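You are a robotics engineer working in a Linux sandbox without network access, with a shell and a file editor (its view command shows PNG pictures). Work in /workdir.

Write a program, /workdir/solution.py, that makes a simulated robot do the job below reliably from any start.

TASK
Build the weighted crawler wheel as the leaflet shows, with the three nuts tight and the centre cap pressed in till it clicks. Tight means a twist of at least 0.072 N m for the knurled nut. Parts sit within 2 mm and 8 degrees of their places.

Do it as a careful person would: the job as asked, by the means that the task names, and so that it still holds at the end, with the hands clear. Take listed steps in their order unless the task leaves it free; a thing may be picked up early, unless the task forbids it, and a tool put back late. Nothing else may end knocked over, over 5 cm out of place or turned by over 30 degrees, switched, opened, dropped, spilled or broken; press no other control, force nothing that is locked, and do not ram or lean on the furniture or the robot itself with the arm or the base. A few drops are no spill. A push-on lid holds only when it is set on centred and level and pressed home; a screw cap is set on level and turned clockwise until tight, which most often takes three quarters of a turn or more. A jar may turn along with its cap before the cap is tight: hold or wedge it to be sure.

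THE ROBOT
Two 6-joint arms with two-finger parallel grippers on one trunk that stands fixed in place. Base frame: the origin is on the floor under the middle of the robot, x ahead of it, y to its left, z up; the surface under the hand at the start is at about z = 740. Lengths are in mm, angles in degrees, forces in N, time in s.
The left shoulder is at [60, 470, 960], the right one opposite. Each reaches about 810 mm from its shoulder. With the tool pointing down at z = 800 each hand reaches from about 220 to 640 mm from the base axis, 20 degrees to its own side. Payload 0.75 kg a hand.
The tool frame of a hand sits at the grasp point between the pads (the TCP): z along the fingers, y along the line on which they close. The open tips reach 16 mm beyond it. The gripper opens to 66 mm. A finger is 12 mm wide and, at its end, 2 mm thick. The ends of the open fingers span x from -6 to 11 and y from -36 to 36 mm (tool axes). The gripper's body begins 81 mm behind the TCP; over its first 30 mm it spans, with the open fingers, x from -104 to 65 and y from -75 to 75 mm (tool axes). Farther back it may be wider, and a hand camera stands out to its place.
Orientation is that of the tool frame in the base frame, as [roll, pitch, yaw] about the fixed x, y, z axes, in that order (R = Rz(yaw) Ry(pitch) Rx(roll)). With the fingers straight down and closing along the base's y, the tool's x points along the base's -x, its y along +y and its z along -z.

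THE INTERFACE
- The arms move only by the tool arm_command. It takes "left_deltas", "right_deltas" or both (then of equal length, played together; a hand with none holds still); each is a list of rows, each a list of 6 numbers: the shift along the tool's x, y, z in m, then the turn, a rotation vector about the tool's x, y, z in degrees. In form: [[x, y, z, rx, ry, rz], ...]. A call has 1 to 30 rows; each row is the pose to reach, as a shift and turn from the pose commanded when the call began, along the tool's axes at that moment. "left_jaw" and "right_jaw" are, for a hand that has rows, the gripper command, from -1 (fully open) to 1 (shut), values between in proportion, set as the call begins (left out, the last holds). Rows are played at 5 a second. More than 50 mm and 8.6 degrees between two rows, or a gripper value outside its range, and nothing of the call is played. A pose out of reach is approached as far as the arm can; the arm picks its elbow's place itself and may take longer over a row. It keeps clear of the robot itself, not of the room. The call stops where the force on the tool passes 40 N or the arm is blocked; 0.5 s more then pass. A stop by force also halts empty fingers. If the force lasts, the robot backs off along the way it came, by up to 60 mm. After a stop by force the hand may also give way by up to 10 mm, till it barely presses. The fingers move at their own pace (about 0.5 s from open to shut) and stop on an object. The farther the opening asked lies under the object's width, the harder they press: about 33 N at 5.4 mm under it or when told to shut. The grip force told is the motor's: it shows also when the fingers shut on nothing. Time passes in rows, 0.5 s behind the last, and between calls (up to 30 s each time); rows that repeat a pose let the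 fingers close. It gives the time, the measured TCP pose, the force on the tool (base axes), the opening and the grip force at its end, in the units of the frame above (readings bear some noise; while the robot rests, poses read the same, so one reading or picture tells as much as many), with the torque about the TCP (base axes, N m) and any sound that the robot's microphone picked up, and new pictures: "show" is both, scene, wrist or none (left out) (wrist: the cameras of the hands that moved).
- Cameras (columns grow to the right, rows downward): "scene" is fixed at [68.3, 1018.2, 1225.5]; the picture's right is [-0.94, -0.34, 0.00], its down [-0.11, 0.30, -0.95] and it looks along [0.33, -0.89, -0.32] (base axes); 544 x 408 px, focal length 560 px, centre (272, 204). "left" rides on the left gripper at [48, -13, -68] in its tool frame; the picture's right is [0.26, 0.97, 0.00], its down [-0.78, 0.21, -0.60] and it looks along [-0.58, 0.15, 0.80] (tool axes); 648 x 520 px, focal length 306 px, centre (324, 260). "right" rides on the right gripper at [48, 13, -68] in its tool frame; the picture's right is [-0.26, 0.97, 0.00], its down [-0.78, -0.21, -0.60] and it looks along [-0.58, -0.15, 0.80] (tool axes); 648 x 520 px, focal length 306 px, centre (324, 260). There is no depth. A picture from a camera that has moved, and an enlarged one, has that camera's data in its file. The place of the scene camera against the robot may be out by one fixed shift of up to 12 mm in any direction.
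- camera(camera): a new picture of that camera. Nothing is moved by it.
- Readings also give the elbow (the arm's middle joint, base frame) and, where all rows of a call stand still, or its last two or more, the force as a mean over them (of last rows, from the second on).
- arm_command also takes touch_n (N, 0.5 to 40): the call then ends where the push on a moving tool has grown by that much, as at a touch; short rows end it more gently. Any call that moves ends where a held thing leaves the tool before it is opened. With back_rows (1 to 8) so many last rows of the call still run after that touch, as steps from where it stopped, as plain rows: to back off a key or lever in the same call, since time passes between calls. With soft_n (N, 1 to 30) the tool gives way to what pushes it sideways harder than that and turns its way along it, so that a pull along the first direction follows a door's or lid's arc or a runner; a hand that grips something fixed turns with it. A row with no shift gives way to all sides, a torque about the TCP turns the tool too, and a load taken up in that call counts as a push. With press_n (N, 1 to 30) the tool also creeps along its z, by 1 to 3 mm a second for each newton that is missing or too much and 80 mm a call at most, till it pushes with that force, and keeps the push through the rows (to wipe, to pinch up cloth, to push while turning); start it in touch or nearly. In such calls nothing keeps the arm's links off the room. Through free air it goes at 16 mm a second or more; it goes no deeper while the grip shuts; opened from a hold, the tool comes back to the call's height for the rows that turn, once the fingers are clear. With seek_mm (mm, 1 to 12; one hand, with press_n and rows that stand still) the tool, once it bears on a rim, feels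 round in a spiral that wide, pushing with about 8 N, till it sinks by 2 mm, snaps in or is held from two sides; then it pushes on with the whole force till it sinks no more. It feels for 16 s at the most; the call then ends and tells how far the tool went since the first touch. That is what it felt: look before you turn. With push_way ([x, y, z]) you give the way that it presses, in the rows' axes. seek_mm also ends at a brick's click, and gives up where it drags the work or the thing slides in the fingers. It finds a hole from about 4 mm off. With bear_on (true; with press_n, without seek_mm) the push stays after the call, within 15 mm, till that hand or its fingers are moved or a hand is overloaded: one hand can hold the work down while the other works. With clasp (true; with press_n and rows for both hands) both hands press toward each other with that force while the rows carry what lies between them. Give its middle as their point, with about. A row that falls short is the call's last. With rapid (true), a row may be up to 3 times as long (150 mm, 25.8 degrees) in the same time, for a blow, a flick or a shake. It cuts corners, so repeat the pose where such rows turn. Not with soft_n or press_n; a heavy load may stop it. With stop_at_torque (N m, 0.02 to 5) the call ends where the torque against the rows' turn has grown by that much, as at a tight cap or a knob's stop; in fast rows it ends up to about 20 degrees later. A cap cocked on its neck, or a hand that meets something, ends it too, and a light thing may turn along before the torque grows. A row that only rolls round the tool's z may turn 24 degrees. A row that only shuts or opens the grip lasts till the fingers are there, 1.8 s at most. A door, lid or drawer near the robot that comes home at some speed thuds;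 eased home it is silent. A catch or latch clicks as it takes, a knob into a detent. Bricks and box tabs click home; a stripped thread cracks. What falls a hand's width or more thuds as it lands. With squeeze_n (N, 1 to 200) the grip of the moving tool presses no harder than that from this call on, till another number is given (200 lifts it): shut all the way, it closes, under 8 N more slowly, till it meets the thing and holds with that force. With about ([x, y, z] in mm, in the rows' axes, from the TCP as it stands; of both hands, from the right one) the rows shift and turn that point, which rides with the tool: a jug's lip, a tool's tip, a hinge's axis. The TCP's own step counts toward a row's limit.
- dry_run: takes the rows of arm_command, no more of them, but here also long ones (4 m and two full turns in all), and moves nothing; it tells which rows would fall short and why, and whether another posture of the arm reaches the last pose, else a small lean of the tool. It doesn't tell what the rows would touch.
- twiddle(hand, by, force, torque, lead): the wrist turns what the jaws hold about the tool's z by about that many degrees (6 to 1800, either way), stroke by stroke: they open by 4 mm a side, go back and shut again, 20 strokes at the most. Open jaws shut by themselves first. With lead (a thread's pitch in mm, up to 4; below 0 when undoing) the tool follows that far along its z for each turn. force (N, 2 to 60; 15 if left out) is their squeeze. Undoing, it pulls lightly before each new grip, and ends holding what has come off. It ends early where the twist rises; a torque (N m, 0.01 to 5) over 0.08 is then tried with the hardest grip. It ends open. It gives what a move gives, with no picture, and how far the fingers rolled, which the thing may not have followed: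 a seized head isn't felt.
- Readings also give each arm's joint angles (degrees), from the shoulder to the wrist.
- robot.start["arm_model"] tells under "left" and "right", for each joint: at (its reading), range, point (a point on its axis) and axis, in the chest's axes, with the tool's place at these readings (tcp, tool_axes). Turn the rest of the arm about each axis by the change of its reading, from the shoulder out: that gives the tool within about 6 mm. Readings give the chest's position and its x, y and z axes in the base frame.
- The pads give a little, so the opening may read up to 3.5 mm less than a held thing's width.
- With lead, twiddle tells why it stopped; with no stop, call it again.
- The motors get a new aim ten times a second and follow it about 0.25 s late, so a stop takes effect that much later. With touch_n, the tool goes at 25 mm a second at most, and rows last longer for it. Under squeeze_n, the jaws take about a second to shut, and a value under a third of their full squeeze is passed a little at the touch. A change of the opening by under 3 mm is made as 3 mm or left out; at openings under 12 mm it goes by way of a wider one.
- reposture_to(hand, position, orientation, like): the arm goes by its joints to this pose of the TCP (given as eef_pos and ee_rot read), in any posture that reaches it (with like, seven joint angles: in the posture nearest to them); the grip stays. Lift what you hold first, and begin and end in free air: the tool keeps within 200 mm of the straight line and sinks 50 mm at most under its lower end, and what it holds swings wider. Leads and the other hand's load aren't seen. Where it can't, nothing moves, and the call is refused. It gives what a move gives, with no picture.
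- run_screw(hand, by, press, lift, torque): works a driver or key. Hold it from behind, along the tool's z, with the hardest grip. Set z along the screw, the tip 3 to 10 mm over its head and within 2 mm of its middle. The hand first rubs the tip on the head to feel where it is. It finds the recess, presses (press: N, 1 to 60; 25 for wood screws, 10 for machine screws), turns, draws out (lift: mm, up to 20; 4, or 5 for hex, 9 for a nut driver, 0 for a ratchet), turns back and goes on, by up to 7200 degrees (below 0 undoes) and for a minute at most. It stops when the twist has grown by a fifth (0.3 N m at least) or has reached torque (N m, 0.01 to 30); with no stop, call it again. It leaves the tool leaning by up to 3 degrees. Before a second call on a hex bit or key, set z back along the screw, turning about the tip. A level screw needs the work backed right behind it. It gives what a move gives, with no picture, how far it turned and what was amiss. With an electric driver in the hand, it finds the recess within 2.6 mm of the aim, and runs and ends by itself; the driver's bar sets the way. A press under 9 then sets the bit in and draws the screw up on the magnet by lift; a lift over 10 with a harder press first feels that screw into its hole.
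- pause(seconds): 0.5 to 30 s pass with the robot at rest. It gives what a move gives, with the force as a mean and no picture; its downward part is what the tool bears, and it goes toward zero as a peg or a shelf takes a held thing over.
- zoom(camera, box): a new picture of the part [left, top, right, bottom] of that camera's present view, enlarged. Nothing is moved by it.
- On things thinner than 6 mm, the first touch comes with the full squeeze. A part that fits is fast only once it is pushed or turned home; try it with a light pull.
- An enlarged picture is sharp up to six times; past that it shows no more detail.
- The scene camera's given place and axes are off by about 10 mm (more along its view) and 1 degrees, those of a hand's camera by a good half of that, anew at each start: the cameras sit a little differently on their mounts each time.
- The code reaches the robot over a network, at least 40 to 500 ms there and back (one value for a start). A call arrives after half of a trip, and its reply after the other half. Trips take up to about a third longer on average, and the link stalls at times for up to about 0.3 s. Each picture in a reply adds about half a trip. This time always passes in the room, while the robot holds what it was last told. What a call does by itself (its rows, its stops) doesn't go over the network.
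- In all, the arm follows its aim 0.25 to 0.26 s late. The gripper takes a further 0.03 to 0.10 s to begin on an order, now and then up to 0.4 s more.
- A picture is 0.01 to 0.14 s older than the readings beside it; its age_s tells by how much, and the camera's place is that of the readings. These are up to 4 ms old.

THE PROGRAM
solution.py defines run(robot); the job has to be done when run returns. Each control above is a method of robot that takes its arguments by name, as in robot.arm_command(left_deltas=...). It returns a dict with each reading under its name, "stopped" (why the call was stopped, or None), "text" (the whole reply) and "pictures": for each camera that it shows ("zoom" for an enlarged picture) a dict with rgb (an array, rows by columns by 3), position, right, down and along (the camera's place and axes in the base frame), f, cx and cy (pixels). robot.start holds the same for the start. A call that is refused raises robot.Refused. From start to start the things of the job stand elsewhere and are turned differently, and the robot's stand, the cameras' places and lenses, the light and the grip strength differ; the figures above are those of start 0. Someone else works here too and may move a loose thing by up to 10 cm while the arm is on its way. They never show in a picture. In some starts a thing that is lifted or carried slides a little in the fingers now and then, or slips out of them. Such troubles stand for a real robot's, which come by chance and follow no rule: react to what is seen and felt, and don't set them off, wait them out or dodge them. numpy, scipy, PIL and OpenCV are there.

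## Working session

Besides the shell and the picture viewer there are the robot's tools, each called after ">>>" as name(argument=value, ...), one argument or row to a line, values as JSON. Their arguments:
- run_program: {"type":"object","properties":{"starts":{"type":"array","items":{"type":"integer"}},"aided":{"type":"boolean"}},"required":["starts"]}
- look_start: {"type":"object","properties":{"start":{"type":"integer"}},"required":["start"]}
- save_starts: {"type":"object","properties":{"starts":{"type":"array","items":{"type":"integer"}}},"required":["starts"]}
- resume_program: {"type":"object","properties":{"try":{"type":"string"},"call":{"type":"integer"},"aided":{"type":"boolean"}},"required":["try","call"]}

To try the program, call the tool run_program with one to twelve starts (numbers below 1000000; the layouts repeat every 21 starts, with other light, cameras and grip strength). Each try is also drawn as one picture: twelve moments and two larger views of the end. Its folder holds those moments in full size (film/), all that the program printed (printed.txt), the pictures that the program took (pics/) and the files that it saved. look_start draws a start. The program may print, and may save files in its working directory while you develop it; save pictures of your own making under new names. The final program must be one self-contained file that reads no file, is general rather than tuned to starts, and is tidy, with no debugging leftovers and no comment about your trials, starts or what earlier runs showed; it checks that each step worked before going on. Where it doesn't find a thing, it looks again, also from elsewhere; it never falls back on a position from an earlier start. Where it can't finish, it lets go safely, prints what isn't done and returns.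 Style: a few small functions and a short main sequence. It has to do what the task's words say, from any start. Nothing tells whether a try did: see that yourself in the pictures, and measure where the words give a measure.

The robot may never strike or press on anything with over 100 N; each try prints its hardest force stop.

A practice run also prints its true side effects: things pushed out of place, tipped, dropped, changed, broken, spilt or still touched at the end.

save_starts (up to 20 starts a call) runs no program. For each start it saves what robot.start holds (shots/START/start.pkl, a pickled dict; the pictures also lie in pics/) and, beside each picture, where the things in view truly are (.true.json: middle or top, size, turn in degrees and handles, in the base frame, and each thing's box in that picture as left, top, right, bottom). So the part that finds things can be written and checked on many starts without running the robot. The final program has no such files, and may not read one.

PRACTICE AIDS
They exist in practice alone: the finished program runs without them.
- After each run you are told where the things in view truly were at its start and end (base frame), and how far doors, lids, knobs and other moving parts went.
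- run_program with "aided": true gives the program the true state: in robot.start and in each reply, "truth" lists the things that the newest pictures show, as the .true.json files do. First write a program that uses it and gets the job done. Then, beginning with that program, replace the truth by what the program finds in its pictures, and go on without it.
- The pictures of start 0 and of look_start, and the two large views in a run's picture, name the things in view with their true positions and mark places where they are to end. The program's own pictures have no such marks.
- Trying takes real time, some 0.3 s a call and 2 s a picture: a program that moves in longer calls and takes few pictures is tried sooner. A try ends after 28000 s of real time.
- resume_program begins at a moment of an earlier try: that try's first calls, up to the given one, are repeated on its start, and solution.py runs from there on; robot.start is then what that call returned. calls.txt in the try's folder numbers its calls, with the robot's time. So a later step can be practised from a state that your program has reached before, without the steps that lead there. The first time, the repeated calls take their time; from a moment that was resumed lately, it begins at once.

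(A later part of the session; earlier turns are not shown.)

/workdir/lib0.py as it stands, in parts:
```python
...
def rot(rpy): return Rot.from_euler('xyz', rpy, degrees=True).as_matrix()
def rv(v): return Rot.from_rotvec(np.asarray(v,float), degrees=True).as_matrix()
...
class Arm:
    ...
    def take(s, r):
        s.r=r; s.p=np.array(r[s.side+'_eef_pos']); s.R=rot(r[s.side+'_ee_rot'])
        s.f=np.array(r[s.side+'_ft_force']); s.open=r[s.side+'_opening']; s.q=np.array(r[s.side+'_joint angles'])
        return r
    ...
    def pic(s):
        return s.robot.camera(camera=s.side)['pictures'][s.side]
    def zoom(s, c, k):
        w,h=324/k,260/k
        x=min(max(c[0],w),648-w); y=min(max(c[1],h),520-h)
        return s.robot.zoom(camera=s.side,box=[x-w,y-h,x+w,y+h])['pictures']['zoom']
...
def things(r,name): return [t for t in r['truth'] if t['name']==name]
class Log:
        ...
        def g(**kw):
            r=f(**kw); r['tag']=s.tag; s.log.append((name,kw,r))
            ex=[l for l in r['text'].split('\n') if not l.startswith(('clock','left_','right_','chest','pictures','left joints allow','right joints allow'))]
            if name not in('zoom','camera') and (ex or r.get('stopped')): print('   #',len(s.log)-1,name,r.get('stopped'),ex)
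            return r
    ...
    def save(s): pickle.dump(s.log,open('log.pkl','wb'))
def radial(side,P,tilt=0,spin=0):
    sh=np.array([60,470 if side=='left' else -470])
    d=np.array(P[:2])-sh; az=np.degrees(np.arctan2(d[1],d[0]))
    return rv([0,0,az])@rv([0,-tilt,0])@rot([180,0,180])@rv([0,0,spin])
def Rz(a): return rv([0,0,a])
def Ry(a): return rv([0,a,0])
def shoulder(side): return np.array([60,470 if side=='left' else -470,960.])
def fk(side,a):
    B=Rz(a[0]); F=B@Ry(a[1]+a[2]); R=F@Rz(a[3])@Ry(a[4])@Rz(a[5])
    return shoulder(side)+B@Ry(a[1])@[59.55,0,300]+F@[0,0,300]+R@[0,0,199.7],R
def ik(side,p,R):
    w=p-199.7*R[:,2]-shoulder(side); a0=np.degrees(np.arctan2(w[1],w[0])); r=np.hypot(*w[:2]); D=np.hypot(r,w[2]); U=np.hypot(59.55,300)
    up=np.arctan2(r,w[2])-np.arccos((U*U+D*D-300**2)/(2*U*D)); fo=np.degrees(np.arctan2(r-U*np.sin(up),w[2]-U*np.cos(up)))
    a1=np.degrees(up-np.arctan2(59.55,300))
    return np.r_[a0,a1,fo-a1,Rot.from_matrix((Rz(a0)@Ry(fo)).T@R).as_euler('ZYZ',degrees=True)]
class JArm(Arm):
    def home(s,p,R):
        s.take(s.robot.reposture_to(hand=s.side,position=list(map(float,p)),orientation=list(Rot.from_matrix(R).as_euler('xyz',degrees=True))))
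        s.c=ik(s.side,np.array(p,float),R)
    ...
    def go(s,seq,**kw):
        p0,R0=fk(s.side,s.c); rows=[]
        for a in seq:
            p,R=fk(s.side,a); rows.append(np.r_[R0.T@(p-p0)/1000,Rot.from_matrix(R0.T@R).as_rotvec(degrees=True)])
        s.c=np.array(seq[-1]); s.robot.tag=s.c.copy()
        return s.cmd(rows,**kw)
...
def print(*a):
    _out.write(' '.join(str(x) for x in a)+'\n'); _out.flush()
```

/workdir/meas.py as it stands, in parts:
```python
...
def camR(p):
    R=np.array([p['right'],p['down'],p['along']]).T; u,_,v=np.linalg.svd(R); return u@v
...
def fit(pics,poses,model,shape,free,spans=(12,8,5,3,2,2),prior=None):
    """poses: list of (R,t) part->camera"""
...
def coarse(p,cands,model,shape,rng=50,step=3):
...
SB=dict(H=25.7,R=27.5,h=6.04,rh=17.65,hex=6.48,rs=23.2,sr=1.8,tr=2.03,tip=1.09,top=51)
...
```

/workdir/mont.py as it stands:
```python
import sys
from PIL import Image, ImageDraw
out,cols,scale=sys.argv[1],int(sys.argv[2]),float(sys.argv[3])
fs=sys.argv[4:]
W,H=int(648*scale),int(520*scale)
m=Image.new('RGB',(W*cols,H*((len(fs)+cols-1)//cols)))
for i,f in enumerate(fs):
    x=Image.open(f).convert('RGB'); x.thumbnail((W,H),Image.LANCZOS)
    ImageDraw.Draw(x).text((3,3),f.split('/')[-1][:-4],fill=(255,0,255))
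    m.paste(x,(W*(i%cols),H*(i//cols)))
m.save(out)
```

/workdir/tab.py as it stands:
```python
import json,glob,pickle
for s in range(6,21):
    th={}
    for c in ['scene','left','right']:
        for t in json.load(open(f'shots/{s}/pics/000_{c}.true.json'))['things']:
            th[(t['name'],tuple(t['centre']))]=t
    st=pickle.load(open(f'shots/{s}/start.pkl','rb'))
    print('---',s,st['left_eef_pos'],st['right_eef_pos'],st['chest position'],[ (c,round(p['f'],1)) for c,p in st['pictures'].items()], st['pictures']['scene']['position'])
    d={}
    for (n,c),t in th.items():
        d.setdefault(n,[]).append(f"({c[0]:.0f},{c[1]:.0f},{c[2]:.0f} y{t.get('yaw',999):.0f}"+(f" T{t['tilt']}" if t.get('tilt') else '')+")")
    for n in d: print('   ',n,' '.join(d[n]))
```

```bash
cd /workdir; cat > t1.py <<'E'
LO=np.array([-175,-100,36,-170,-100,-170]); HI=np.array([175,69,170,170,122,170])
def jmove(A,a,speed=1,**kw):
    a=np.array(a,float); p0,R0=fk(A.side,A.c); p1,R1=fk(A.side,a)
    n=2
    while True:
        t=np.arange(n+1)/n; seq=[A.c+(a-A.c)*x for x in t]; P=[fk(A.side,x) for x in seq]
        if max(np.linalg.norm(P[i+1][0]-P[i][0]) for i in range(n))<45*speed and max(Rot.from_matrix(P[i+1][1]@P[i][1].T).magnitude() for i in range(n))<np.radians(8.2*speed): break
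        n+=1
    seq=seq[1:]+[a]
    for i in range(0,len(seq),30): A.go(seq[i:i+30],**kw)
def run(robot):
    robot=Log(robot); rng=np.random.default_rng(int(abs(robot.start['left_eef_pos'][0])*10))
    arms={s:JArm(robot,s) for s in('left','right')}
    B=np.array(things(robot.start,'wheel barrel')[0]['centre'])
    def pose(side,az,r,z,tilt=0,spin=0):
        sg=-1 if side=='left' else 1
        p=shoulder(side)+Rz(sg*az)@[r,0,0]; p[2]=z
        return p,radial(side,p,tilt,spin*sg)
    mount={}
    for s,A in arms.items():
        p=robot.start['pictures'][s]; mount[s]=(A.R.T@(p['position']-A.p),A.R.T@np.array([p['right'],p['down'],p['along']]).T)
        A.home(*pose(s,0,330,1000))
    for s,A in arms.items():
        robot.phase='finger'
        jmove(A,ik(s,*pose(s,35,330,900)))
        for j in(-1,-0.2,0.55):
            A.go([A.c]*3,jaw=j); A.pic()['phase']='finger'; A.zoom((324,230),2)['phase']='finger'
        A.go([A.c],jaw=-1)
        for az,r in[(0,300),(28,300),(55,330),(58,500),(38,480),(15,480)]:
            jmove(A,ik(s,*pose(s,az,r,980))); A.pic()['phase']='survey'
        other=[t for t in things(robot.start,'bead ring' if s=='right' else 'spoked face')]
        for T,size,cnt,ph in[(B,75,8,'barrel')]+[(np.array(t['centre']),75,3,t['name']) for t in other]:
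            got=[]
            for it in range(40000):
                p,R=pose(s,rng.uniform(0,65),rng.uniform(330,660),rng.uniform(860,960),0,0)
                R=rv([*rng.normal(0,18,2),0])@R@Rz(rng.uniform(-110,110))
                c=mount[s][1].T@(R.T@(T-p)-mount[s][0]); u=c[:2]/c[2]*306+[324,260]
                if not(c[2]>0 and 270<u[0]<380 and 90<u[1]<300 and c[2]<330 and p[0]<600 and R[2,2]<-.8): continue
                d=T-p
                if np.hypot(*d[:2])>-1.3*d[2]+60: continue
                with np.errstate(all='ignore'):
                    try: a=ik(s,p,R)
                    except Exception: continue
                if np.all(a>LO) and np.all(a<HI) and a[4]>20: got.append((a,u,c[2]))
                if len(got)==cnt: break
            for a,u,dist in sorted(got,key=lambda g:g[0][5]):
                jmove(A,a); A.zoom(u,min(5,520/(306*size/dist*1.5+50)))['phase']=ph
        for az,r,z,t in[(55,540,860,0),(20,350,860,0),(30,680,860,35)]:
            a=ik(s,*pose(s,az,r,z,t)); sg=np.array([1,-1,1,1,-1,1])
            jmove(A,a+3*sg)
            for k in(1,-1,1): A.go([a+sg*k*(x) for x in(2,1,0,-1,-2,-3,-3)]); A.r['probe']=-k*sg
        jmove(A,ik(s,*pose(s,0,330,1000)))
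    robot.save()
E
cat lib0.py t1.py > solution.py
```

```text
(no output)
```

>>> run_program(
  starts=[21,22,23,24,25,26,27,28],
  aided=true,
)

```text
start 21: the program ran to its end; ended at 164 s after 118 calls; force stops 0; side effects: none; picture: runs/010_start21/film.png
truly, at the start (base frame, mm): wheel barrel middle [568.0, -83.0, 765.0], turned -81.0 degrees; brass slug middle [506.0, 118.0, 762.0], turned -89.0 degrees; brass slug middle [533.0, -192.0, 755.0], turned 91.0 degrees; brass slug middle [550.0, 63.0, 762.0], turned 147.0 degrees; brass slug middle [514.0, -154.0, 755.0], turned 52.0 degrees; brass slug middle [584.0, 31.0, 762.0], turned 30.0 degrees; brass slug middle [477.0, -70.0, 755.0], turned -99.0 degrees; hex hub middle [600.0, 144.0, 760.0], turned 173.0 degrees; spoked face middle [466.0, 282.0, 747.0], turned -108.0 degrees; crawler tyre middle [590.0, -288.0, 768.0], turned -86.0 degrees; bead ring middle [464.0, -288.0, 757.0], turned -92.0 degrees; knurled nut middle [436.0, -503.0, 745.0], turned 152.0 degrees; knurled nut middle [316.0, -277.0, 745.0], turned 169.0 degrees; knurled nut middle [279.0, -330.0, 745.0], turned -46.0 degrees; centre cap middle [437.0, -445.0, 755.0], turned 78.0 degrees; wheel tyre board middle [530.0, -345.0, 747.0], turned -92.0 degrees
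truly, at the end (base frame, mm): wheel barrel middle [568.0, -83.0, 765.0], turned -81.0 degrees; brass slug middle [506.0, 118.0, 762.0], turned -89.0 degrees; brass slug middle [533.0, -192.0, 755.0], turned 91.0 degrees; brass slug middle [550.0, 63.0, 762.0], turned 147.0 degrees; brass slug middle [514.0, -154.0, 755.0], turned 52.0 degrees; brass slug middle [584.0, 31.0, 762.0], turned 30.0 degrees; brass slug middle [477.0, -70.0, 755.0], turned -99.0 degrees; hex hub middle [600.0, 144.0, 760.0], turned 173.0 degrees; spoked face middle [466.0, 282.0, 747.0], turned -108.0 degrees; crawler tyre middle [590.0, -288.0, 768.0], turned -86.0 degrees; bead ring middle [464.0, -288.0, 757.0], turned -92.0 degrees; knurled nut middle [436.0, -503.0, 745.0], turned 152.0 degrees; knurled nut middle [316.0, -277.0, 745.0], turned 169.0 degrees; knurled nut middle [279.0, -330.0, 745.0], turned -46.0 degrees; centre cap middle [437.0, -445.0, 755.0], turned 78.0 degrees; wheel tyre board middle [530.0, -345.0, 747.0], turned -92.0 degrees

start 22: the program ran to its end; ended at 160 s after 118 calls; force stops 0; side effects: none; picture: runs/010_start22/film.png
truly, at the start (base frame, mm): wheel barrel middle [532.0, -50.0, 765.0], turned -105.0 degrees; brass slug middle [498.0, 179.0, 762.0], turned -90.0 degrees; brass slug middle [459.0, -155.0, 755.0], turned -13.0 degrees; brass slug middle [413.0, 127.0, 762.0], turned 22.0 degrees; brass slug middle [470.0, -28.0, 755.0], turned -154.0 degrees; brass slug middle [324.0, 135.0, 755.0], turned 110.0 degrees; brass slug middle [499.0, 14.0, 755.0], turned 35.0 degrees; hex hub middle [418.0, 227.0, 760.0], turned -18.0 degrees; spoked face middle [476.0, 331.0, 747.0], turned -124.0 degrees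; crawler tyre middle [577.0, -229.0, 768.0], turned 8.0 degrees; bead ring middle [460.0, -246.0, 757.0], turned -90.0 degrees; knurled nut middle [660.0, -120.0, 745.0], turned -72.0 degrees; knurled nut middle [380.0, -328.0, 745.0], turned -103.0 degrees; centre cap middle [401.0, -160.0, 748.0], turned -113.0 degrees; wheel tyre board middle [528.0, -301.0, 747.0], turned -90.0 degrees; wheel weight board middle [528.0, 169.0, 747.0], turned -90.0 degrees
truly, at the end (base frame, mm): wheel barrel middle [532.0, -50.0, 765.0], turned -105.0 degrees; brass slug middle [498.0, 179.0, 762.0], turned -90.0 degrees; brass slug middle [459.0, -155.0, 755.0], turned -13.0 degrees; brass slug middle [413.0, 127.0, 762.0], turned 22.0 degrees; brass slug middle [470.0, -28.0, 755.0], turned -154.0 degrees; brass slug middle [324.0, 135.0, 755.0], turned 110.0 degrees; brass slug middle [499.0, 14.0, 755.0], turned 35.0 degrees; hex hub middle [418.0, 227.0, 760.0], turned -18.0 degrees; spoked face middle [476.0, 331.0, 747.0], turned -124.0 degrees; crawler tyre middle [577.0, -229.0, 768.0], turned 8.0 degrees; bead ring middle [460.0, -246.0, 757.0], turned -90.0 degrees; knurled nut middle [630.0, -500.0, 746.0], turned -13.0 degrees; knurled nut middle [380.0, -328.0, 745.0], turned -103.0 degrees; centre cap middle [401.0, -160.0, 748.0], turned -113.0 degrees; orange phase lead middle [574.0, -552.0, 750.0]; yellow phase lead middle [603.0, 457.0, 750.0]

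start 23: the program ran to its end; ended at 214 s after 118 calls; force stops 0; side effects: none; picture: runs/010_start23/film.png
truly, at the start (base frame, mm): wheel barrel middle [546.0, -16.0, 765.0], turned -77.0 degrees; brass slug middle [498.0, 229.0, 762.0], turned -90.0 degrees; brass slug middle [667.0, 287.0, 755.0], turned 95.0 degrees; brass slug middle [324.0, 249.0, 755.0], turned 26.0 degrees; brass slug middle [414.0, 108.0, 762.0], turned -85.0 degrees; brass slug middle [542.0, 272.0, 762.0], turned 97.0 degrees; brass slug middle [390.0, 39.0, 755.0], turned 50.0 degrees; hex hub middle [541.0, 49.0, 753.0], turned 36.0 degrees; spoked face middle [397.0, 375.0, 747.0], turned -180.0 degrees; crawler tyre middle [350.0, -116.0, 761.0], turned -2.0 degrees; bead ring middle [460.0, -196.0, 757.0], turned -90.0 degrees; knurled nut middle [461.0, -95.0, 745.0], turned 79.0 degrees; knurled nut middle [392.0, -30.0, 745.0], turned 68.0 degrees; knurled nut middle [473.0, 31.0, 745.0], turned 76.0 degrees; centre cap middle [556.0, -392.0, 748.0], turned 31.0 degrees; wheel tyre board middle [528.0, -251.0, 747.0], turned -90.0 degrees
truly, at the end (base frame, mm): wheel barrel middle [546.0, -16.0, 765.0], turned -77.0 degrees; brass slug middle [498.0, 229.0, 762.0], turned -90.0 degrees; brass slug middle [667.0, 287.0, 755.0], turned 95.0 degrees; brass slug middle [324.0, 249.0, 755.0], turned 26.0 degrees; brass slug middle [414.0, 108.0, 762.0], turned -85.0 degrees; brass slug middle [542.0, 272.0, 762.0], turned 97.0 degrees; brass slug middle [390.0, 39.0, 755.0], turned 50.0 degrees; hex hub middle [541.0, 49.0, 753.0], turned 36.0 degrees; spoked face middle [397.0, 375.0, 747.0], turned -180.0 degrees; crawler tyre middle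 [350.0, -116.0, 761.0], turned -2.0 degrees; bead ring middle [460.0, -196.0, 757.0], turned -90.0 degrees; knurled nut middle [461.0, -95.0, 745.0], turned 79.0 degrees; knurled nut middle [392.0, -30.0, 745.0], turned 68.0 degrees; knurled nut middle [473.0, 31.0, 745.0], turned 76.0 degrees; centre cap middle [556.0, -392.0, 748.0], turned 31.0 degrees; orange phase lead middle [604.0, -459.0, 750.0]

start 24: the program ran to its end; ended at 154 s after 118 calls; force stops 0; side effects: none; picture: runs/010_start24/film.png
truly, at the start (base frame, mm): wheel barrel middle [556.0, -10.0, 765.0], turned -80.0 degrees; brass slug middle [498.0, 229.0, 762.0], turned -90.0 degrees; brass slug middle [402.0, -6.0, 755.0], turned 155.0 degrees; brass slug middle [382.0, 367.0, 755.0], turned 136.0 degrees; brass slug middle [395.0, -46.0, 755.0], turned 103.0 degrees; brass slug middle [462.0, 315.0, 762.0], turned -158.0 degrees; brass slug middle [425.0, 309.0, 762.0], turned -177.0 degrees; hex hub middle [387.0, 232.0, 746.0], turned 83.0 degrees; spoked face middle [588.0, 154.0, 754.0], turned 165.0 degrees; crawler tyre middle [576.0, -127.0, 768.0], turned -179.0 degrees; bead ring middle [464.0, -177.0, 757.0], turned -87.0 degrees; knurled nut middle [333.0, -187.0, 745.0], turned 63.0 degrees; centre cap middle [350.0, -143.0, 748.0], turned -176.0 degrees; wheel weight board middle [528.0, 219.0, 747.0], turned -90.0 degrees; wheel tyre board middle [534.0, -228.0, 747.0], turned -87.0 degrees; blue phase lead middle [604.0, 417.0, 750.0]
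truly, at the end (base frame, mm): wheel barrel middle [556.0, -10.0, 765.0], turned -80.0 degrees; brass slug middle [498.0, 229.0, 762.0], turned -90.0 degrees; brass slug middle [402.0, -6.0, 755.0], turned 155.0 degrees; brass slug middle [382.0, 367.0, 755.0], turned 136.0 degrees; brass slug middle [395.0, -46.0, 755.0], turned 103.0 degrees; brass slug middle [462.0, 315.0, 762.0], turned -158.0 degrees; brass slug middle [425.0, 309.0, 762.0], turned -177.0 degrees; hex hub middle [387.0, 232.0, 746.0], turned 83.0 degrees; spoked face middle [588.0, 154.0, 754.0], turned 165.0 degrees; crawler tyre middle [576.0, -127.0, 768.0], turned -179.0 degrees; bead ring middle [464.0, -177.0, 757.0], turned -87.0 degrees; knurled nut middle [333.0, -187.0, 745.0], turned 63.0 degrees; knurled nut middle [621.0, -378.0, 745.0], turned 122.0 degrees; knurled nut middle [536.0, -374.0, 745.0], turned 143.0 degrees; centre cap middle [350.0, -143.0, 748.0], turned -176.0 degrees; orange phase lead middle [604.0, -459.0, 750.0]

start 25: the program ran to its end; ended at 165 s after 118 calls; force stops 0; side effects: none; picture: runs/010_start25/film.png
truly, at the start (base frame, mm): wheel barrel middle [537.0, -3.0, 765.0], turned -89.0 degrees; brass slug middle [499.0, 248.0, 762.0], turned -90.0 degrees; brass slug middle [416.0, 82.0, 755.0], turned -69.0 degrees; brass slug middle [526.0, 307.0, 762.0], turned -135.0 degrees; brass slug middle [513.0, 183.0, 762.0], turned 122.0 degrees; brass slug middle [371.0, -103.0, 755.0], turned -151.0 degrees; brass slug middle [389.0, 221.0, 745.0], turned -89.0 degrees; hex hub middle [580.0, 166.0, 760.0], turned -43.0 degrees; spoked face middle [614.0, 237.0, 754.0], turned -136.0 degrees; crawler tyre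 middle [580.0, -241.0, 768.0], turned -88.0 degrees; bead ring middle [465.0, -215.0, 757.0], turned -88.0 degrees; knurled nut middle [648.0, -82.0, 745.0], turned -133.0 degrees; knurled nut middle [726.0, -288.0, 745.0], turned 100.0 degrees; knurled nut middle [451.0, -368.0, 752.0], turned 77.0 degrees; centre cap middle [498.0, -118.0, 748.0], turned -24.0 degrees; wheel weight board middle [529.0, 238.0, 747.0], turned -90.0 degrees
truly, at the end (base frame, mm): wheel barrel middle [537.0, -3.0, 765.0], turned -89.0 degrees; brass slug middle [499.0, 248.0, 762.0], turned -90.0 degrees; brass slug middle [416.0, 82.0, 755.0], turned -69.0 degrees; brass slug middle [526.0, 307.0, 762.0], turned -135.0 degrees; brass slug middle [513.0, 183.0, 762.0], turned 122.0 degrees; brass slug middle [371.0, -103.0, 755.0], turned -151.0 degrees; brass slug middle [389.0, 221.0, 745.0], turned -89.0 degrees; hex hub middle [580.0, 166.0, 760.0], turned -43.0 degrees; spoked face middle [614.0, 237.0, 754.0], turned -136.0 degrees; crawler tyre middle [580.0, -241.0, 768.0], turned -88.0 degrees; bead ring middle [465.0, -215.0, 757.0], turned -88.0 degrees; knurled nut middle [648.0, -82.0, 745.0], turned -133.0 degrees; knurled nut middle [726.0, -288.0, 745.0], turned 100.0 degrees; knurled nut middle [451.0, -368.0, 752.0], turned 77.0 degrees; centre cap middle [498.0, -118.0, 748.0], turned -24.0 degrees; orange phase lead middle [603.0, -459.0, 750.0]

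start 26: the program ran to its end; ended at 157 s after 118 calls; force stops 0; side effects: none; picture: runs/010_start26/film.png
truly, at the start (base frame, mm): wheel barrel middle [524.0, -23.0, 765.0], turned -103.0 degrees; brass slug middle [499.0, 232.0, 762.0], turned -88.0 degrees; brass slug middle [625.0, 112.0, 762.0], turned 79.0 degrees; brass slug middle [595.0, 173.0, 762.0], turned 79.0 degrees; brass slug middle [598.0, 138.0, 762.0], turned -52.0 degrees; brass slug middle [582.0, 215.0, 762.0], turned 132.0 degrees; brass slug middle [335.0, 83.0, 755.0], turned -79.0 degrees; hex hub middle [644.0, 218.0, 760.0], turned -72.0 degrees; spoked face middle [387.0, 19.0, 747.0], turned -104.0 degrees; crawler tyre middle [574.0, -226.0, 768.0], turned -90.0 degrees; bead ring middle [460.0, -196.0, 757.0], turned -90.0 degrees; knurled nut middle [488.0, -247.0, 752.0], turned 88.0 degrees; knurled nut middle [507.0, -312.0, 752.0], turned -70.0 degrees; knurled nut middle [398.0, -353.0, 746.0], turned -89.0 degrees; centre cap middle [551.0, -378.0, 748.0], turned -94.0 degrees; wheel tyre board middle [528.0, -251.0, 747.0], turned -90.0 degrees
truly, at the end (base frame, mm): wheel barrel middle [524.0, -23.0, 765.0], turned -103.0 degrees; brass slug middle [499.0, 232.0, 762.0], turned -88.0 degrees; brass slug middle [598.0, 138.0, 762.0], turned -52.0 degrees; brass slug middle [582.0, 215.0, 762.0], turned 132.0 degrees; brass slug middle [335.0, 83.0, 755.0], turned -79.0 degrees; hex hub middle [644.0, 218.0, 760.0], turned -72.0 degrees; spoked face middle [387.0, 19.0, 747.0], turned -104.0 degrees; crawler tyre middle [574.0, -226.0, 768.0], turned -90.0 degrees; bead ring middle [460.0, -196.0, 757.0], turned -90.0 degrees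; knurled nut middle [488.0, -247.0, 752.0], turned 88.0 degrees; knurled nut middle [507.0, -312.0, 752.0], turned -70.0 degrees; knurled nut middle [398.0, -353.0, 746.0], turned -89.0 degrees; centre cap middle [551.0, -378.0, 748.0], turned -94.0 degrees; orange phase lead middle [603.0, -459.0, 750.0]; yellow phase lead middle [603.0, 507.0, 750.0]; blue phase lead middle [604.0, 417.0, 750.0]

start 27: the program ran to its end; ended at 193 s after 118 calls; force stops 0; side effects: none; picture: runs/010_start27/film.png
truly, at the start (base frame, mm): wheel barrel middle [519.0, -8.0, 765.0], turned -86.0 degrees; brass slug middle [505.0, 226.0, 762.0], turned -91.0 degrees; brass slug middle [579.0, 158.0, 762.0], turned 10.0 degrees; brass slug middle [624.0, -62.0, 755.0], turned -119.0 degrees; brass slug middle [479.0, 47.0, 755.0], turned -82.0 degrees; brass slug middle [668.0, -61.0, 755.0], turned -173.0 degrees; brass slug middle [352.0, 88.0, 755.0], turned -92.0 degrees; hex hub middle [579.0, 31.0, 753.0], turned -19.0 degrees; spoked face middle [553.0, 279.0, 754.0], turned 158.0 degrees; crawler tyre middle [574.0, -226.0, 768.0], turned -90.0 degrees; bead ring middle [460.0, -196.0, 757.0], turned -90.0 degrees; knurled nut middle [455.0, -68.0, 745.0], turned 119.0 degrees; knurled nut middle [320.0, -260.0, 745.0], turned -29.0 degrees; knurled nut middle [465.0, -399.0, 745.0], turned 121.0 degrees; centre cap middle [608.0, -358.0, 755.0], turned -49.0 degrees; wheel weight board middle [535.0, 215.0, 747.0], turned -91.0 degrees
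truly, at the end (base frame, mm): wheel barrel middle [519.0, -8.0, 765.0], turned -86.0 degrees; brass slug middle [505.0, 226.0, 762.0], turned -91.0 degrees; brass slug middle [579.0, 158.0, 762.0], turned 10.0 degrees; brass slug middle [624.0, -62.0, 755.0], turned -119.0 degrees; brass slug middle [668.0, -61.0, 755.0], turned -173.0 degrees; brass slug middle [352.0, 88.0, 755.0], turned -92.0 degrees; hex hub middle [579.0, 31.0, 753.0], turned -19.0 degrees; spoked face middle [553.0, 279.0, 754.0], turned 158.0 degrees; crawler tyre middle [574.0, -226.0, 768.0], turned -90.0 degrees; bead ring middle [460.0, -196.0, 757.0], turned -90.0 degrees; knurled nut middle [455.0, -68.0, 745.0], turned 119.0 degrees; knurled nut middle [320.0, -260.0, 745.0], turned -29.0 degrees; knurled nut middle [465.0, -399.0, 745.0], turned 121.0 degrees; centre cap middle [608.0, -358.0, 755.0], turned -49.0 degrees; orange phase lead middle [603.0, -459.0, 750.0]; yellow phase lead middle [603.0, 507.0, 750.0]

start 28: the program ran to its end; ended at 160 s after 118 calls; force stops 0; side effects: none; picture: runs/010_start28/film.png
truly, at the start (base frame, mm): wheel barrel middle [558.0, -36.0, 765.0], turned -77.0 degrees; brass slug middle [498.0, 229.0, 762.0], turned -90.0 degrees; brass slug middle [643.0, 105.0, 762.0], turned 5.0 degrees; brass slug middle [487.0, 71.0, 755.0], turned -129.0 degrees; brass slug middle [434.0, 108.0, 762.0], turned 44.0 degrees; brass slug middle [456.0, 34.0, 755.0], turned -35.0 degrees; brass slug middle [475.0, 259.0, 762.0], turned 78.0 degrees; hex hub middle [619.0, -57.0, 753.0], turned 180.0 degrees; spoked face middle [358.0, 134.0, 747.0], turned 146.0 degrees; crawler tyre middle [554.0, -199.0, 768.0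], turned -90.0 degrees; bead ring middle [440.0, -169.0, 757.0], turned -90.0 degrees; knurled nut middle [457.0, -437.0, 752.0], turned -147.0 degrees; knurled nut middle [462.0, -283.0, 752.0], turned 71.0 degrees; knurled nut middle [415.0, -307.0, 752.0], turned 1.0 degrees; centre cap middle [479.0, -79.0, 748.0], turned -28.0 degrees; wheel tyre board middle [508.0, -224.0, 747.0], turned -90.0 degrees
truly, at the end (base frame, mm): wheel barrel middle [558.0, -36.0, 765.0], turned -77.0 degrees; brass slug middle [498.0, 229.0, 762.0], turned -90.0 degrees; brass slug middle [487.0, 71.0, 755.0], turned -129.0 degrees; brass slug middle [434.0, 108.0, 762.0], turned 44.0 degrees; brass slug middle [456.0, 34.0, 755.0], turned -35.0 degrees; brass slug middle [475.0, 259.0, 762.0], turned 78.0 degrees; spoked face middle [358.0, 134.0, 747.0], turned 146.0 degrees; crawler tyre middle [554.0, -199.0, 768.0], turned -90.0 degrees; bead ring middle [440.0, -169.0, 757.0], turned -90.0 degrees; knurled nut middle [457.0, -437.0, 752.0], turned -147.0 degrees; knurled nut middle [462.0, -283.0, 752.0], turned 71.0 degrees; knurled nut middle [415.0, -307.0, 752.0], turned 1.0 degrees; centre cap middle [479.0, -79.0, 748.0], turned -28.0 degrees; orange phase lead middle [546.0, -460.0, 750.0]; second lead board middle [570.0, -454.0, 743.0], turned -74.0 degrees; yellow phase lead middle [603.0, 507.0, 750.0]
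```

```bash
cd /workdir; df -h . | tail -1; for d in runs/010*; do echo $d; cat $d/dbg.txt | cut -c1-200 | head -5; done
```

```text
/dev/vda        252G  2.1G   80G   3% /
runs/010_start21
runs/010_start22
runs/010_start23
runs/010_start24
runs/010_start25
runs/010_start26
runs/010_start27
runs/010_start28
```

```bash
cd /workdir
cat > an2.py <<'E'
import sys,glob
exec(open('lib0.py').read().split('_out=open')[0])
for d in sorted(glob.glob('runs/010*'))[:5]:
  log=pickle.load(open(d+'/log.pkl','rb'))
  for side in('left','right'):
    L=[]
    for n,kw,r in log:
        if 'probe' in r and side+'_deltas' in kw:
            L.append((r['tag']-ik(side,np.array(r[side+'_eef_pos']),rot(r[side+'_ee_rot'])),r['probe']))
    out=''
    for k in range(3):
        a=(L[3*k][0]+L[3*k+2][0])/2; b=L[3*k+1][0]
        out+=f" sag{((a+b)/2)[[1,2,4]]}"
        if k==0: bands=[]
        bands.append((a-b)/2*L[3*k][1])
    print(d[-2:],side[0],out,'band',np.mean(bands,0),np.array(bands)[:,1])
E
python3 an2.py
```

```text
21 l  sag[-1.17 -0.69  0.15] sag[-0.77 -0.38 -0.11] sag[-1.43 -0.42 -0.22] band [0.   0.9  0.59 0.29 0.43 0.03] [0.97 0.7  1.04]
21 r  sag[-1.24 -0.43 -0.03] sag[-0.81 -0.21 -0.31] sag[-1.31 -0.61 -0.14] band [0.07 0.81 0.44 0.12 0.28 0.19] [0.91 0.61 0.89]
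22 l  sag[-1.11 -0.8   0.21] sag[-0.82 -0.29 -0.02] sag[-1.71  0.13 -0.61] band [0.01 0.94 0.53 0.21 0.34 0.02] [1.07 0.69 1.07]
22 r  sag[-1.24 -0.63  0.1 ] sag[-0.87 -0.31 -0.13] sag[-1.32 -0.61 -0.27] band [0.04 0.91 0.62 0.09 0.32 0.09] [0.98 0.81 0.95]
23 l  sag[-1.26 -0.57  0.08] sag[-0.56 -0.51 -0.03] sag[-1.47 -0.4  -0.36] band [0.08 0.87 0.54 0.11 0.32 0.18] [1.02 0.62 0.96]
23 r  sag[-1.01 -1.01  0.4 ] sag[-0.87 -0.47  0.19] sag[-1.05 -1.23  0.33] band [-0.02  0.81  0.3   0.22  0.04  0.05] [0.79 0.64 1.  ]
24 l  sag[-1.25 -0.49  0.01] sag[-0.76 -0.43  0.01] sag[-1.47 -0.25 -0.52] band [0.03 0.77 0.37 0.2  0.16 0.1 ] [0.94 0.55 0.82]
24 r  sag[-1.07 -0.81  0.2 ] sag[-0.83 -0.33 -0.03] sag[-1.37 -0.55 -0.06] band [0.08 0.89 0.5  0.12 0.23 0.22] [0.89 0.71 1.08]
25 l  sag[-1.1  -0.87  0.22] sag[-0.72 -0.44  0.11] sag[-1.51 -0.2  -0.47] band [0.03 0.84 0.31 0.17 0.18 0.08] [1.04 0.53 0.94]
25 r  sag[-1.2  -0.49  0.02] sag[-0.82 -0.39  0.04] sag[-1.42 -0.41 -0.22] band [0.08 0.89 0.64 0.12 0.36 0.11] [1.02 0.6  1.04]
```

```bash
cd /workdir; cat > m3.py <<'E'
from meas import *
import sys,glob
exec(open('lib0.py').read().split('_out=open')[0].split('def proj')[0].split('class Arm')[0])
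out=[]
for d in sorted(glob.glob('runs/010*')):
  log=pickle.load(open(d+'/log.pkl','rb'))
  B=[t for t in log[0][2]['truth'] if t['name']=='wheel barrel'][0]
  for n,kw,r in log:
    if n!='zoom' or r['pictures']['zoom']['phase']!='barrel': continue
    p=r['pictures']['zoom']; C=camR(p); side=kw['camera']
    c=np.array(B['centre'][:2]+[740.])
    b=coarse(p,[(C.T@Rz(B['yaw']-30+y),C.T@(c-p['position'])*k) for y in range(-8,9,4) for k in(.92,.96,1,1.04,1.08)],barrel,SB,200,4); pose=b[1:]
    (pose,),_,e=fit([p],[pose],barrel,SB,[],(10,8,5,3,2))
    Rw=C@pose[0]; tw=p['position']+C@pose[1]
    if d[-2:] in('21','22'): print(d[-2:],side[0],'%.2f'%b[0],'d%.0f'%pose[1][2],tw-c,'up',np.degrees(Rw[:2,2]),'yaw %.2f e %.2f'%((np.degrees(np.arctan2(Rw[1,0],Rw[0,0]))-B['yaw']+30+60)%120-60,e),list(r)[:0])
    out.append(dict(d=d,side=side,pose=pose,e=e,score=b[0],cam=(C,p['position']),B=B,r={k:v for k,v in r.items() if k!='pictures'}))
pickle.dump(out,open('barrelobs.pkl','wb'))
print(out[0]['r'].keys())
E
time python3 m3.py
```

```text
21 l 0.38 d320 [ 2.1  -3.55  1.48] up [0.29 0.45] yaw 1.30 e 0.28 []
21 l 0.38 d282 [ 1.64 -5.18  3.04] up [0.28 0.72] yaw 1.22 e 0.25 []
21 l 0.38 d328 [ 4.02 -6.06  2.62] up [-0.35  0.76] yaw 0.93 e 0.35 []
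21 l 0.38 d316 [ 2.75 -4.15  2.73] up [-0.08  0.67] yaw 1.23 e 0.35 []
21 l 0.38 d291 [-2.42 -8.99  2.93] up [-0.03  1.7 ] yaw 0.30 e 0.29 []
21 l 0.36 d266 [-0.6  -7.43  4.4 ] up [-0.1   1.43] yaw 0.68 e 0.31 []
21 l 0.36 d259 [-1.59 -7.2   3.  ] up [-0.07  1.2 ] yaw 0.89 e 0.22 []
21 l 0.37 d284 [ 0.72 -6.27  3.36] up [-0.31  0.91] yaw 0.96 e 0.31 []
21 r 0.49 d232 [-1.04  3.22  2.45] up [0.49 0.99] yaw 1.53 e 0.48 []
21 r 0.44 d219 [1.93 1.59 3.26] up [0.38 0.82] yaw 1.32 e 0.46 []
21 r 0.41 d285 [0.2  1.82 2.92] up [-0.12  0.32] yaw 1.86 e 0.68 []
21 r 0.42 d270 [2.02 2.27 1.84] up [0.03 0.37] yaw 1.95 e 0.66 []
21 r 0.45 d220 [ 2.1  -1.39  3.35] up [0.2  1.13] yaw 1.46 e 0.54 []
21 r 0.41 d337 [0.45 0.96 2.26] up [0.18 0.84] yaw 1.90 e 0.49 []
21 r 0.41 d333 [-0.43 -1.65  0.35] up [0.04 0.77] yaw 1.88 e 0.52 []
21 r 0.36 d242 [ 2.36 -3.56  4.29] up [-0.18  1.53] yaw 0.43 e 0.56 []
22 l 0.33 d304 [20.57  7.46 -0.6 ] up [-1.75 -0.5 ] yaw 2.03 e 0.37 []
22 l 0.38 d334 [ 14.53  10.19 -14.54] up [-0.54 -2.71] yaw 2.00 e 0.27 []
22 l 0.41 d308 [ 14.72   5.12 -16.38] up [-0.58 -2.64] yaw 2.34 e 0.20 []
22 l 0.37 d323 [ 10.7    0.   -16.07] up [ 0.04 -2.04] yaw 1.39 e 0.22 []
22 l 0.37 d316 [ 14.37   2.52 -13.41] up [-1.24 -1.85] yaw 2.61 e 0.19 []
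22 l 0.37 d288 [ 11.54   3.23 -11.95] up [-1.28 -1.61] yaw 2.49 e 0.19 []
22 l 0.21 d264 [  7.91  -1.23 -14.07] up [-0.77 -1.62] yaw 1.94 e 0.07 []
22 l 0.40 d227 [ -2.2    2.67 -17.59] up [ 0.49 -2.78] yaw 1.86 e 0.19 []
22 r 0.34 d280 [ -5.86   3.15 -11.42] up [-0.17  2.63] yaw 1.38 e 0.36 []
22 r 0.35 d311 [ 6.9   2.69 -2.69] up [-1.73  2.45] yaw 0.55 e 0.30 []
22 r 0.41 d228 [ 2.82 -4.21 -7.28] up [-0.54  2.87] yaw 0.35 e 0.19 []
22 r 0.39 d239 [ -0.56  -5.04 -10.93] up [-0.17  2.81] yaw 0.53 e 0.20 []
22 r 0.40 d266 [  2.19  -6.55 -10.52] up [-0.36  2.99] yaw 0.16 e 0.14 []
22 r 0.35 d246 [ 3.38  3.58 -2.73] up [-0.88  2.17] yaw 0.99 e 0.35 []
22 r 0.40 d251 [ 6.7  -5.14 -3.87] up [-0.97  2.31] yaw -0.06 e 0.15 []
22 r 0.34 d326 [7.61 5.11 2.14] up [-1.32  1.64] yaw 0.93 e 0.39 []
dict_keys(['stopped', 'text', '3.19 times; it has an f, cx and cy of its own', 'truth', 'tag'])
real	1m6.996s
user	1m6.037s
sys	0m0.598s
```

```bash
cd /workdir; cat > an3.py <<'E'
import sys,glob
exec(open('lib0.py').read().split('_out=open')[0])
from scipy.optimize import least_squares
obs=pickle.load(open('barrelobs.pkl','rb'))
def nominal(side):
    Ms=[];ts=[]
    for s in range(21):
        st=pickle.load(open(f'shots/{s}/start.pkl','rb')); p=st['pictures'][side]; R=rot(st[side+'_ee_rot'])
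        Ms.append(R.T@np.array([p['right'],p['down'],p['along']]).T); ts.append(R.T@(p['position']-np.array(st[side+'_eef_pos'])))
    r=Rot.from_matrix(Ms); print(side,np.mean(ts,0),np.std(ts,0),r.mean().as_rotvec(degrees=True),(r*r.mean().inv()).magnitude().max()*57.3)
    return r.mean().as_matrix(),np.mean(ts,0)
M={s:nominal(s) for s in('left','right')}
def grav(side,a):
    def h(a):
        B=Rz(a[0]); F=B@Ry(a[1]+a[2]); R=F@Rz(a[3])@Ry(a[4]); e=B@Ry(a[1])@[59.55,0,300]; w=e+F@[0,0,300]
        return np.array([e[2]*1.1+w[2]*.7+(w+R@[0,0,100])[2]*1.0])
    return np.array([-(h(a+.01*np.eye(6)[j])-h(a))[0]/np.radians(.01) for j in range(6)])/1000*9.81
groups={}
for o in obs:
    if o['score']>.25: groups.setdefault((o['d'][-2:],o['side']),[]).append(o)
for (d,side),G in groups.items():
    Mr,Mt=M[side]
    for o in G:
        C,cp=o['cam']; R=C@Mr.T; o['a']=ik(side,cp-R@Mt,R); o['g']=grav(side,o['a'])
    B=G[0]['B']
    def res(x,raw=False):
        out=[]
        for o in G:
            p,R=fk(side,o['a']+x[6:12]+np.r_[0,x[12],x[13],x[14],x[14],0]*o['g']/[1,10,5,1,1,1])
            C=R@rv(x[3:6])@Mr; cp=p+R@(Mt+x[:3])
            Rb,tb=o['pose']; top=(tb+Rb[:,2]*25)*(1+x[15]/100)
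            e=top-C.T@(np.r_[B['centre'][:2],765]-cp); u=top/np.linalg.norm(top); e=e-u*(u@e)*.8
            w=Rot.from_matrix(C@Rb@Rz(-(B['yaw']-30+x[16]))).as_rotvec(degrees=True)
            out+=[*(e/.3),*(w/.15)]
        if raw: return np.array(out).reshape(-1,6)*[.3,.3,.3,.15,.15,.15]
        return np.r_[out,x/np.array([4,4,4,.5,.5,.5,2,2,2,2,2,2,1,1,1,1,.4])]
    r=least_squares(res,np.zeros(17)); x=r.x
    print(d,side[0],'m',x[:3].round(1),x[3:6].round(1),'off',x[6:12].round(1),'flex',x[12:15].round(1),'sc %.1f'%x[15],'rms',res(x,True).std(0))
E
python3 an3.py
```

```text
left [ 47.39 -12.61 -67.3 ] [0.7  0.37 0.83] [-31.16 -24.    72.41] 0.18459332833466963
right [ 47.71  12.65 -67.23] [0.83 0.42 0.64] [-25.7  -33.39 100.78] 0.17320953353189494
21 l m [ 1.3  0.4 -0.4] [-0.1  0.   0.1] off [ 0.3  1.3 -0.8  0.1  1.1  1.3] flex [-0.6  0.   0. ] sc -0.3 rms [0.16 0.25 0.11 0.06 0.09 0.1 ]
21 r m [2.6 3.2 5.1] [-0.1  0.   0. ] off [-0.1 -1.   1.   0.3 -1.2  1.3] flex [ 0.3  0.  -0. ] sc -0.3 rms [0.3  0.22 0.15 0.12 0.08 0.23]
22 l m [ 7.8 -0.3 -4.9] [-0.3 -0.3  0.2] off [ 0.6 -2.2  0.9 -2.9 -1.2  3.6] flex [0.8 0.3 0.3] sc -0.9 rms [0.22 0.23 0.21 0.08 0.1  0.08]
22 r m [ 1.9 -0.7  0.3] [-0.2 -0.8 -0. ] off [-0.8 -0.7  0.1  2.7 -0.6 -0.9] flex [0.1 0.5 0.1] sc -1.4 rms [0.25 0.23 0.11 0.05 0.08 0.14]
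23 l m [ 2.1 -3.3 -4.7] [-0.1 -0.4 -0.2] off [-0.7  0.2 -0.3  1.9 -0.4 -4.4] flex [-0.2  0.3 -0. ] sc -1.0 rms [0.17 0.2  0.11 0.14 0.12 0.14]
23 r m [ 4.3 -3.3 -1.5] [ 0.1 -0.6 -0.1] off [-0.2 -0.8  0.5  0.5 -0.7 -2.2] flex [0.3 0.3 0. ] sc -0.7 rms [0.2  0.16 0.16 0.17 0.11 0.13]
24 l m [ 5.4 -3.8 -5.8] [ 0.2 -0.3 -0.1] off [ 1.5 -0.7 -0.2 -4.6  0.4 -2. ] flex [ 0.2  0.5 -0. ] sc -0.8 rms [0.16 0.21 0.12 0.07 0.13 0.07]
24 r m [-1.6 -6.6  5.7] [ 0.1 -0.3  0.2] off [-0.4 -1.5  0.   1.7 -0.8  2.2] flex [0.7 0.7 0.2] sc -1.7 rms [0.39 0.41 0.19 0.08 0.2  0.1 ]
25 l m [-0.6  6.7 11.4] [-0.1 -0.5  0.2] off [ 1.1 -1.7  1.3 -3.4 -0.6  4.6] flex [ 0.8 -0.5  0.2] sc -0.6 rms [0.15 0.17 0.11 0.13 0.09 0.15]
25 r m [-0.7  1.6  9.4] [-0.1 -0.  -0. ] off [ 1.  -2.8  0.6 -1.  -2.5  0.3] flex [1.5 0.7 0.5] sc -0.8 rms [0.35 0.36 0.29 0.08 0.12 0.14]
26 l m [-3.5  1.  -3.3] [-0.6  0.1 -0.1] off [ 0.1  2.4 -0.6  1.2  1.  -1.2] flex [-1.4  0.1 -0.5] sc -0.2 rms [0.28 0.34 0.16 0.13 0.16 0.08]
26 r m [ 3.7 -0.7 -1.6] [-0.1 -0.3 -0.2] off [-0.5  0.4 -0.2  1.1  0.9 -3.8] flex [-0.2 -0.2 -0.2] sc -1.0 rms [0.08 0.16 0.07 0.09 0.11 0.16]
27 l m [-7.1 -0.4 -0.1] [-0.3 -0.1 -0.1] off [ 1.2  1.9 -1.5 -1.9  2.3 -2.1] flex [-1.   0.2 -0.4] sc 0.2 rms [0.25 0.13 0.16 0.11 0.07 0.04]
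27 r m [-2.9  1.   4.2] [ 0.5  0.1 -0.2] off [-0.2 -0.5  0.4  0.5 -0.5 -2.5] flex [ 0.2 -0.1  0. ] sc -0.8 rms [0.14 0.12 0.08 0.1  0.07 0.04]
28 l m [-0.9  0.8 -3.9] [-0.4  0.1  0.1] off [-0.9 -0.7  0.3  2.2 -0.8  1.4] flex [ 0.5  0.  -0. ] sc -0.5 rms [0.16 0.26 0.1  0.14 0.08 0.14]
28 r m [-6.1  3.9  5.5] [-0.2  0.1  0. ] off [ 1.3 -3.6  1.9 -1.8 -2.3  1.6] flex [ 1.9 -0.1  0.6] sc -0.6 rms [0.29 0.41 0.35 0.17 0.14 0.2 ]
```

```bash
cd /workdir; cat > f0.py <<'E'
from meas import *
exec(open('lib0.py').read().split('class Arm')[0])
log=pickle.load(open('runs/010_start21/log.pkl','rb'))
ims=[]
for i,(n,kw,r) in enumerate(log):
    if n=='camera' and r['pictures'][kw['camera']]['phase']=='finger':
        s=kw['camera']; p=r['pictures'][s]; q=log[i-1][2]; R=rot(q[s+'_ee_rot'])
        print(s,q[s+'_opening'],R.T@(p['position']-np.array(q[s+'_eef_pos'])),list(r)[:5])
        if s=='left':
            im=(255*(p['rgb']/255.)**.5).astype(np.uint8)[...,::-1].copy()
            for x in range(0,648,50): cv2.line(im,(x,0),(x,8),(0,0,255)); cv2.putText(im,str(x),(x,20),0,.35,(0,0,255))
            for y in range(50,520,50): cv2.line(im,(0,y),(8,y),(0,0,255)); cv2.putText(im,str(y),(10,y),0,.35,(0,0,255))
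            ims.append(im)
cv2.imwrite('v/a.png',np.hstack(ims))
E
python3 f0.py
```

```text
left 66.1 [ 47.63 -12.4  -67.65] ['stopped', 'text', 'taken', 'truth', 'pictures']
left 39.9 [ 47.84 -12.21 -67.55] ['stopped', 'text', 'taken', 'truth', 'pictures']
left 14.8 [ 47.98 -12.19 -67.15] ['stopped', 'text', 'taken', 'truth', 'pictures']
right 66.1 [ 47.05  12.57 -67.51] ['stopped', 'text', 'taken', 'truth', 'pictures']
right 39.9 [ 47.01  12.58 -67.51] ['stopped', 'text', 'taken', 'truth', 'pictures']
right 14.8 [ 47.27  13.03 -67.31] ['stopped', 'text', 'taken', 'truth', 'pictures']
```

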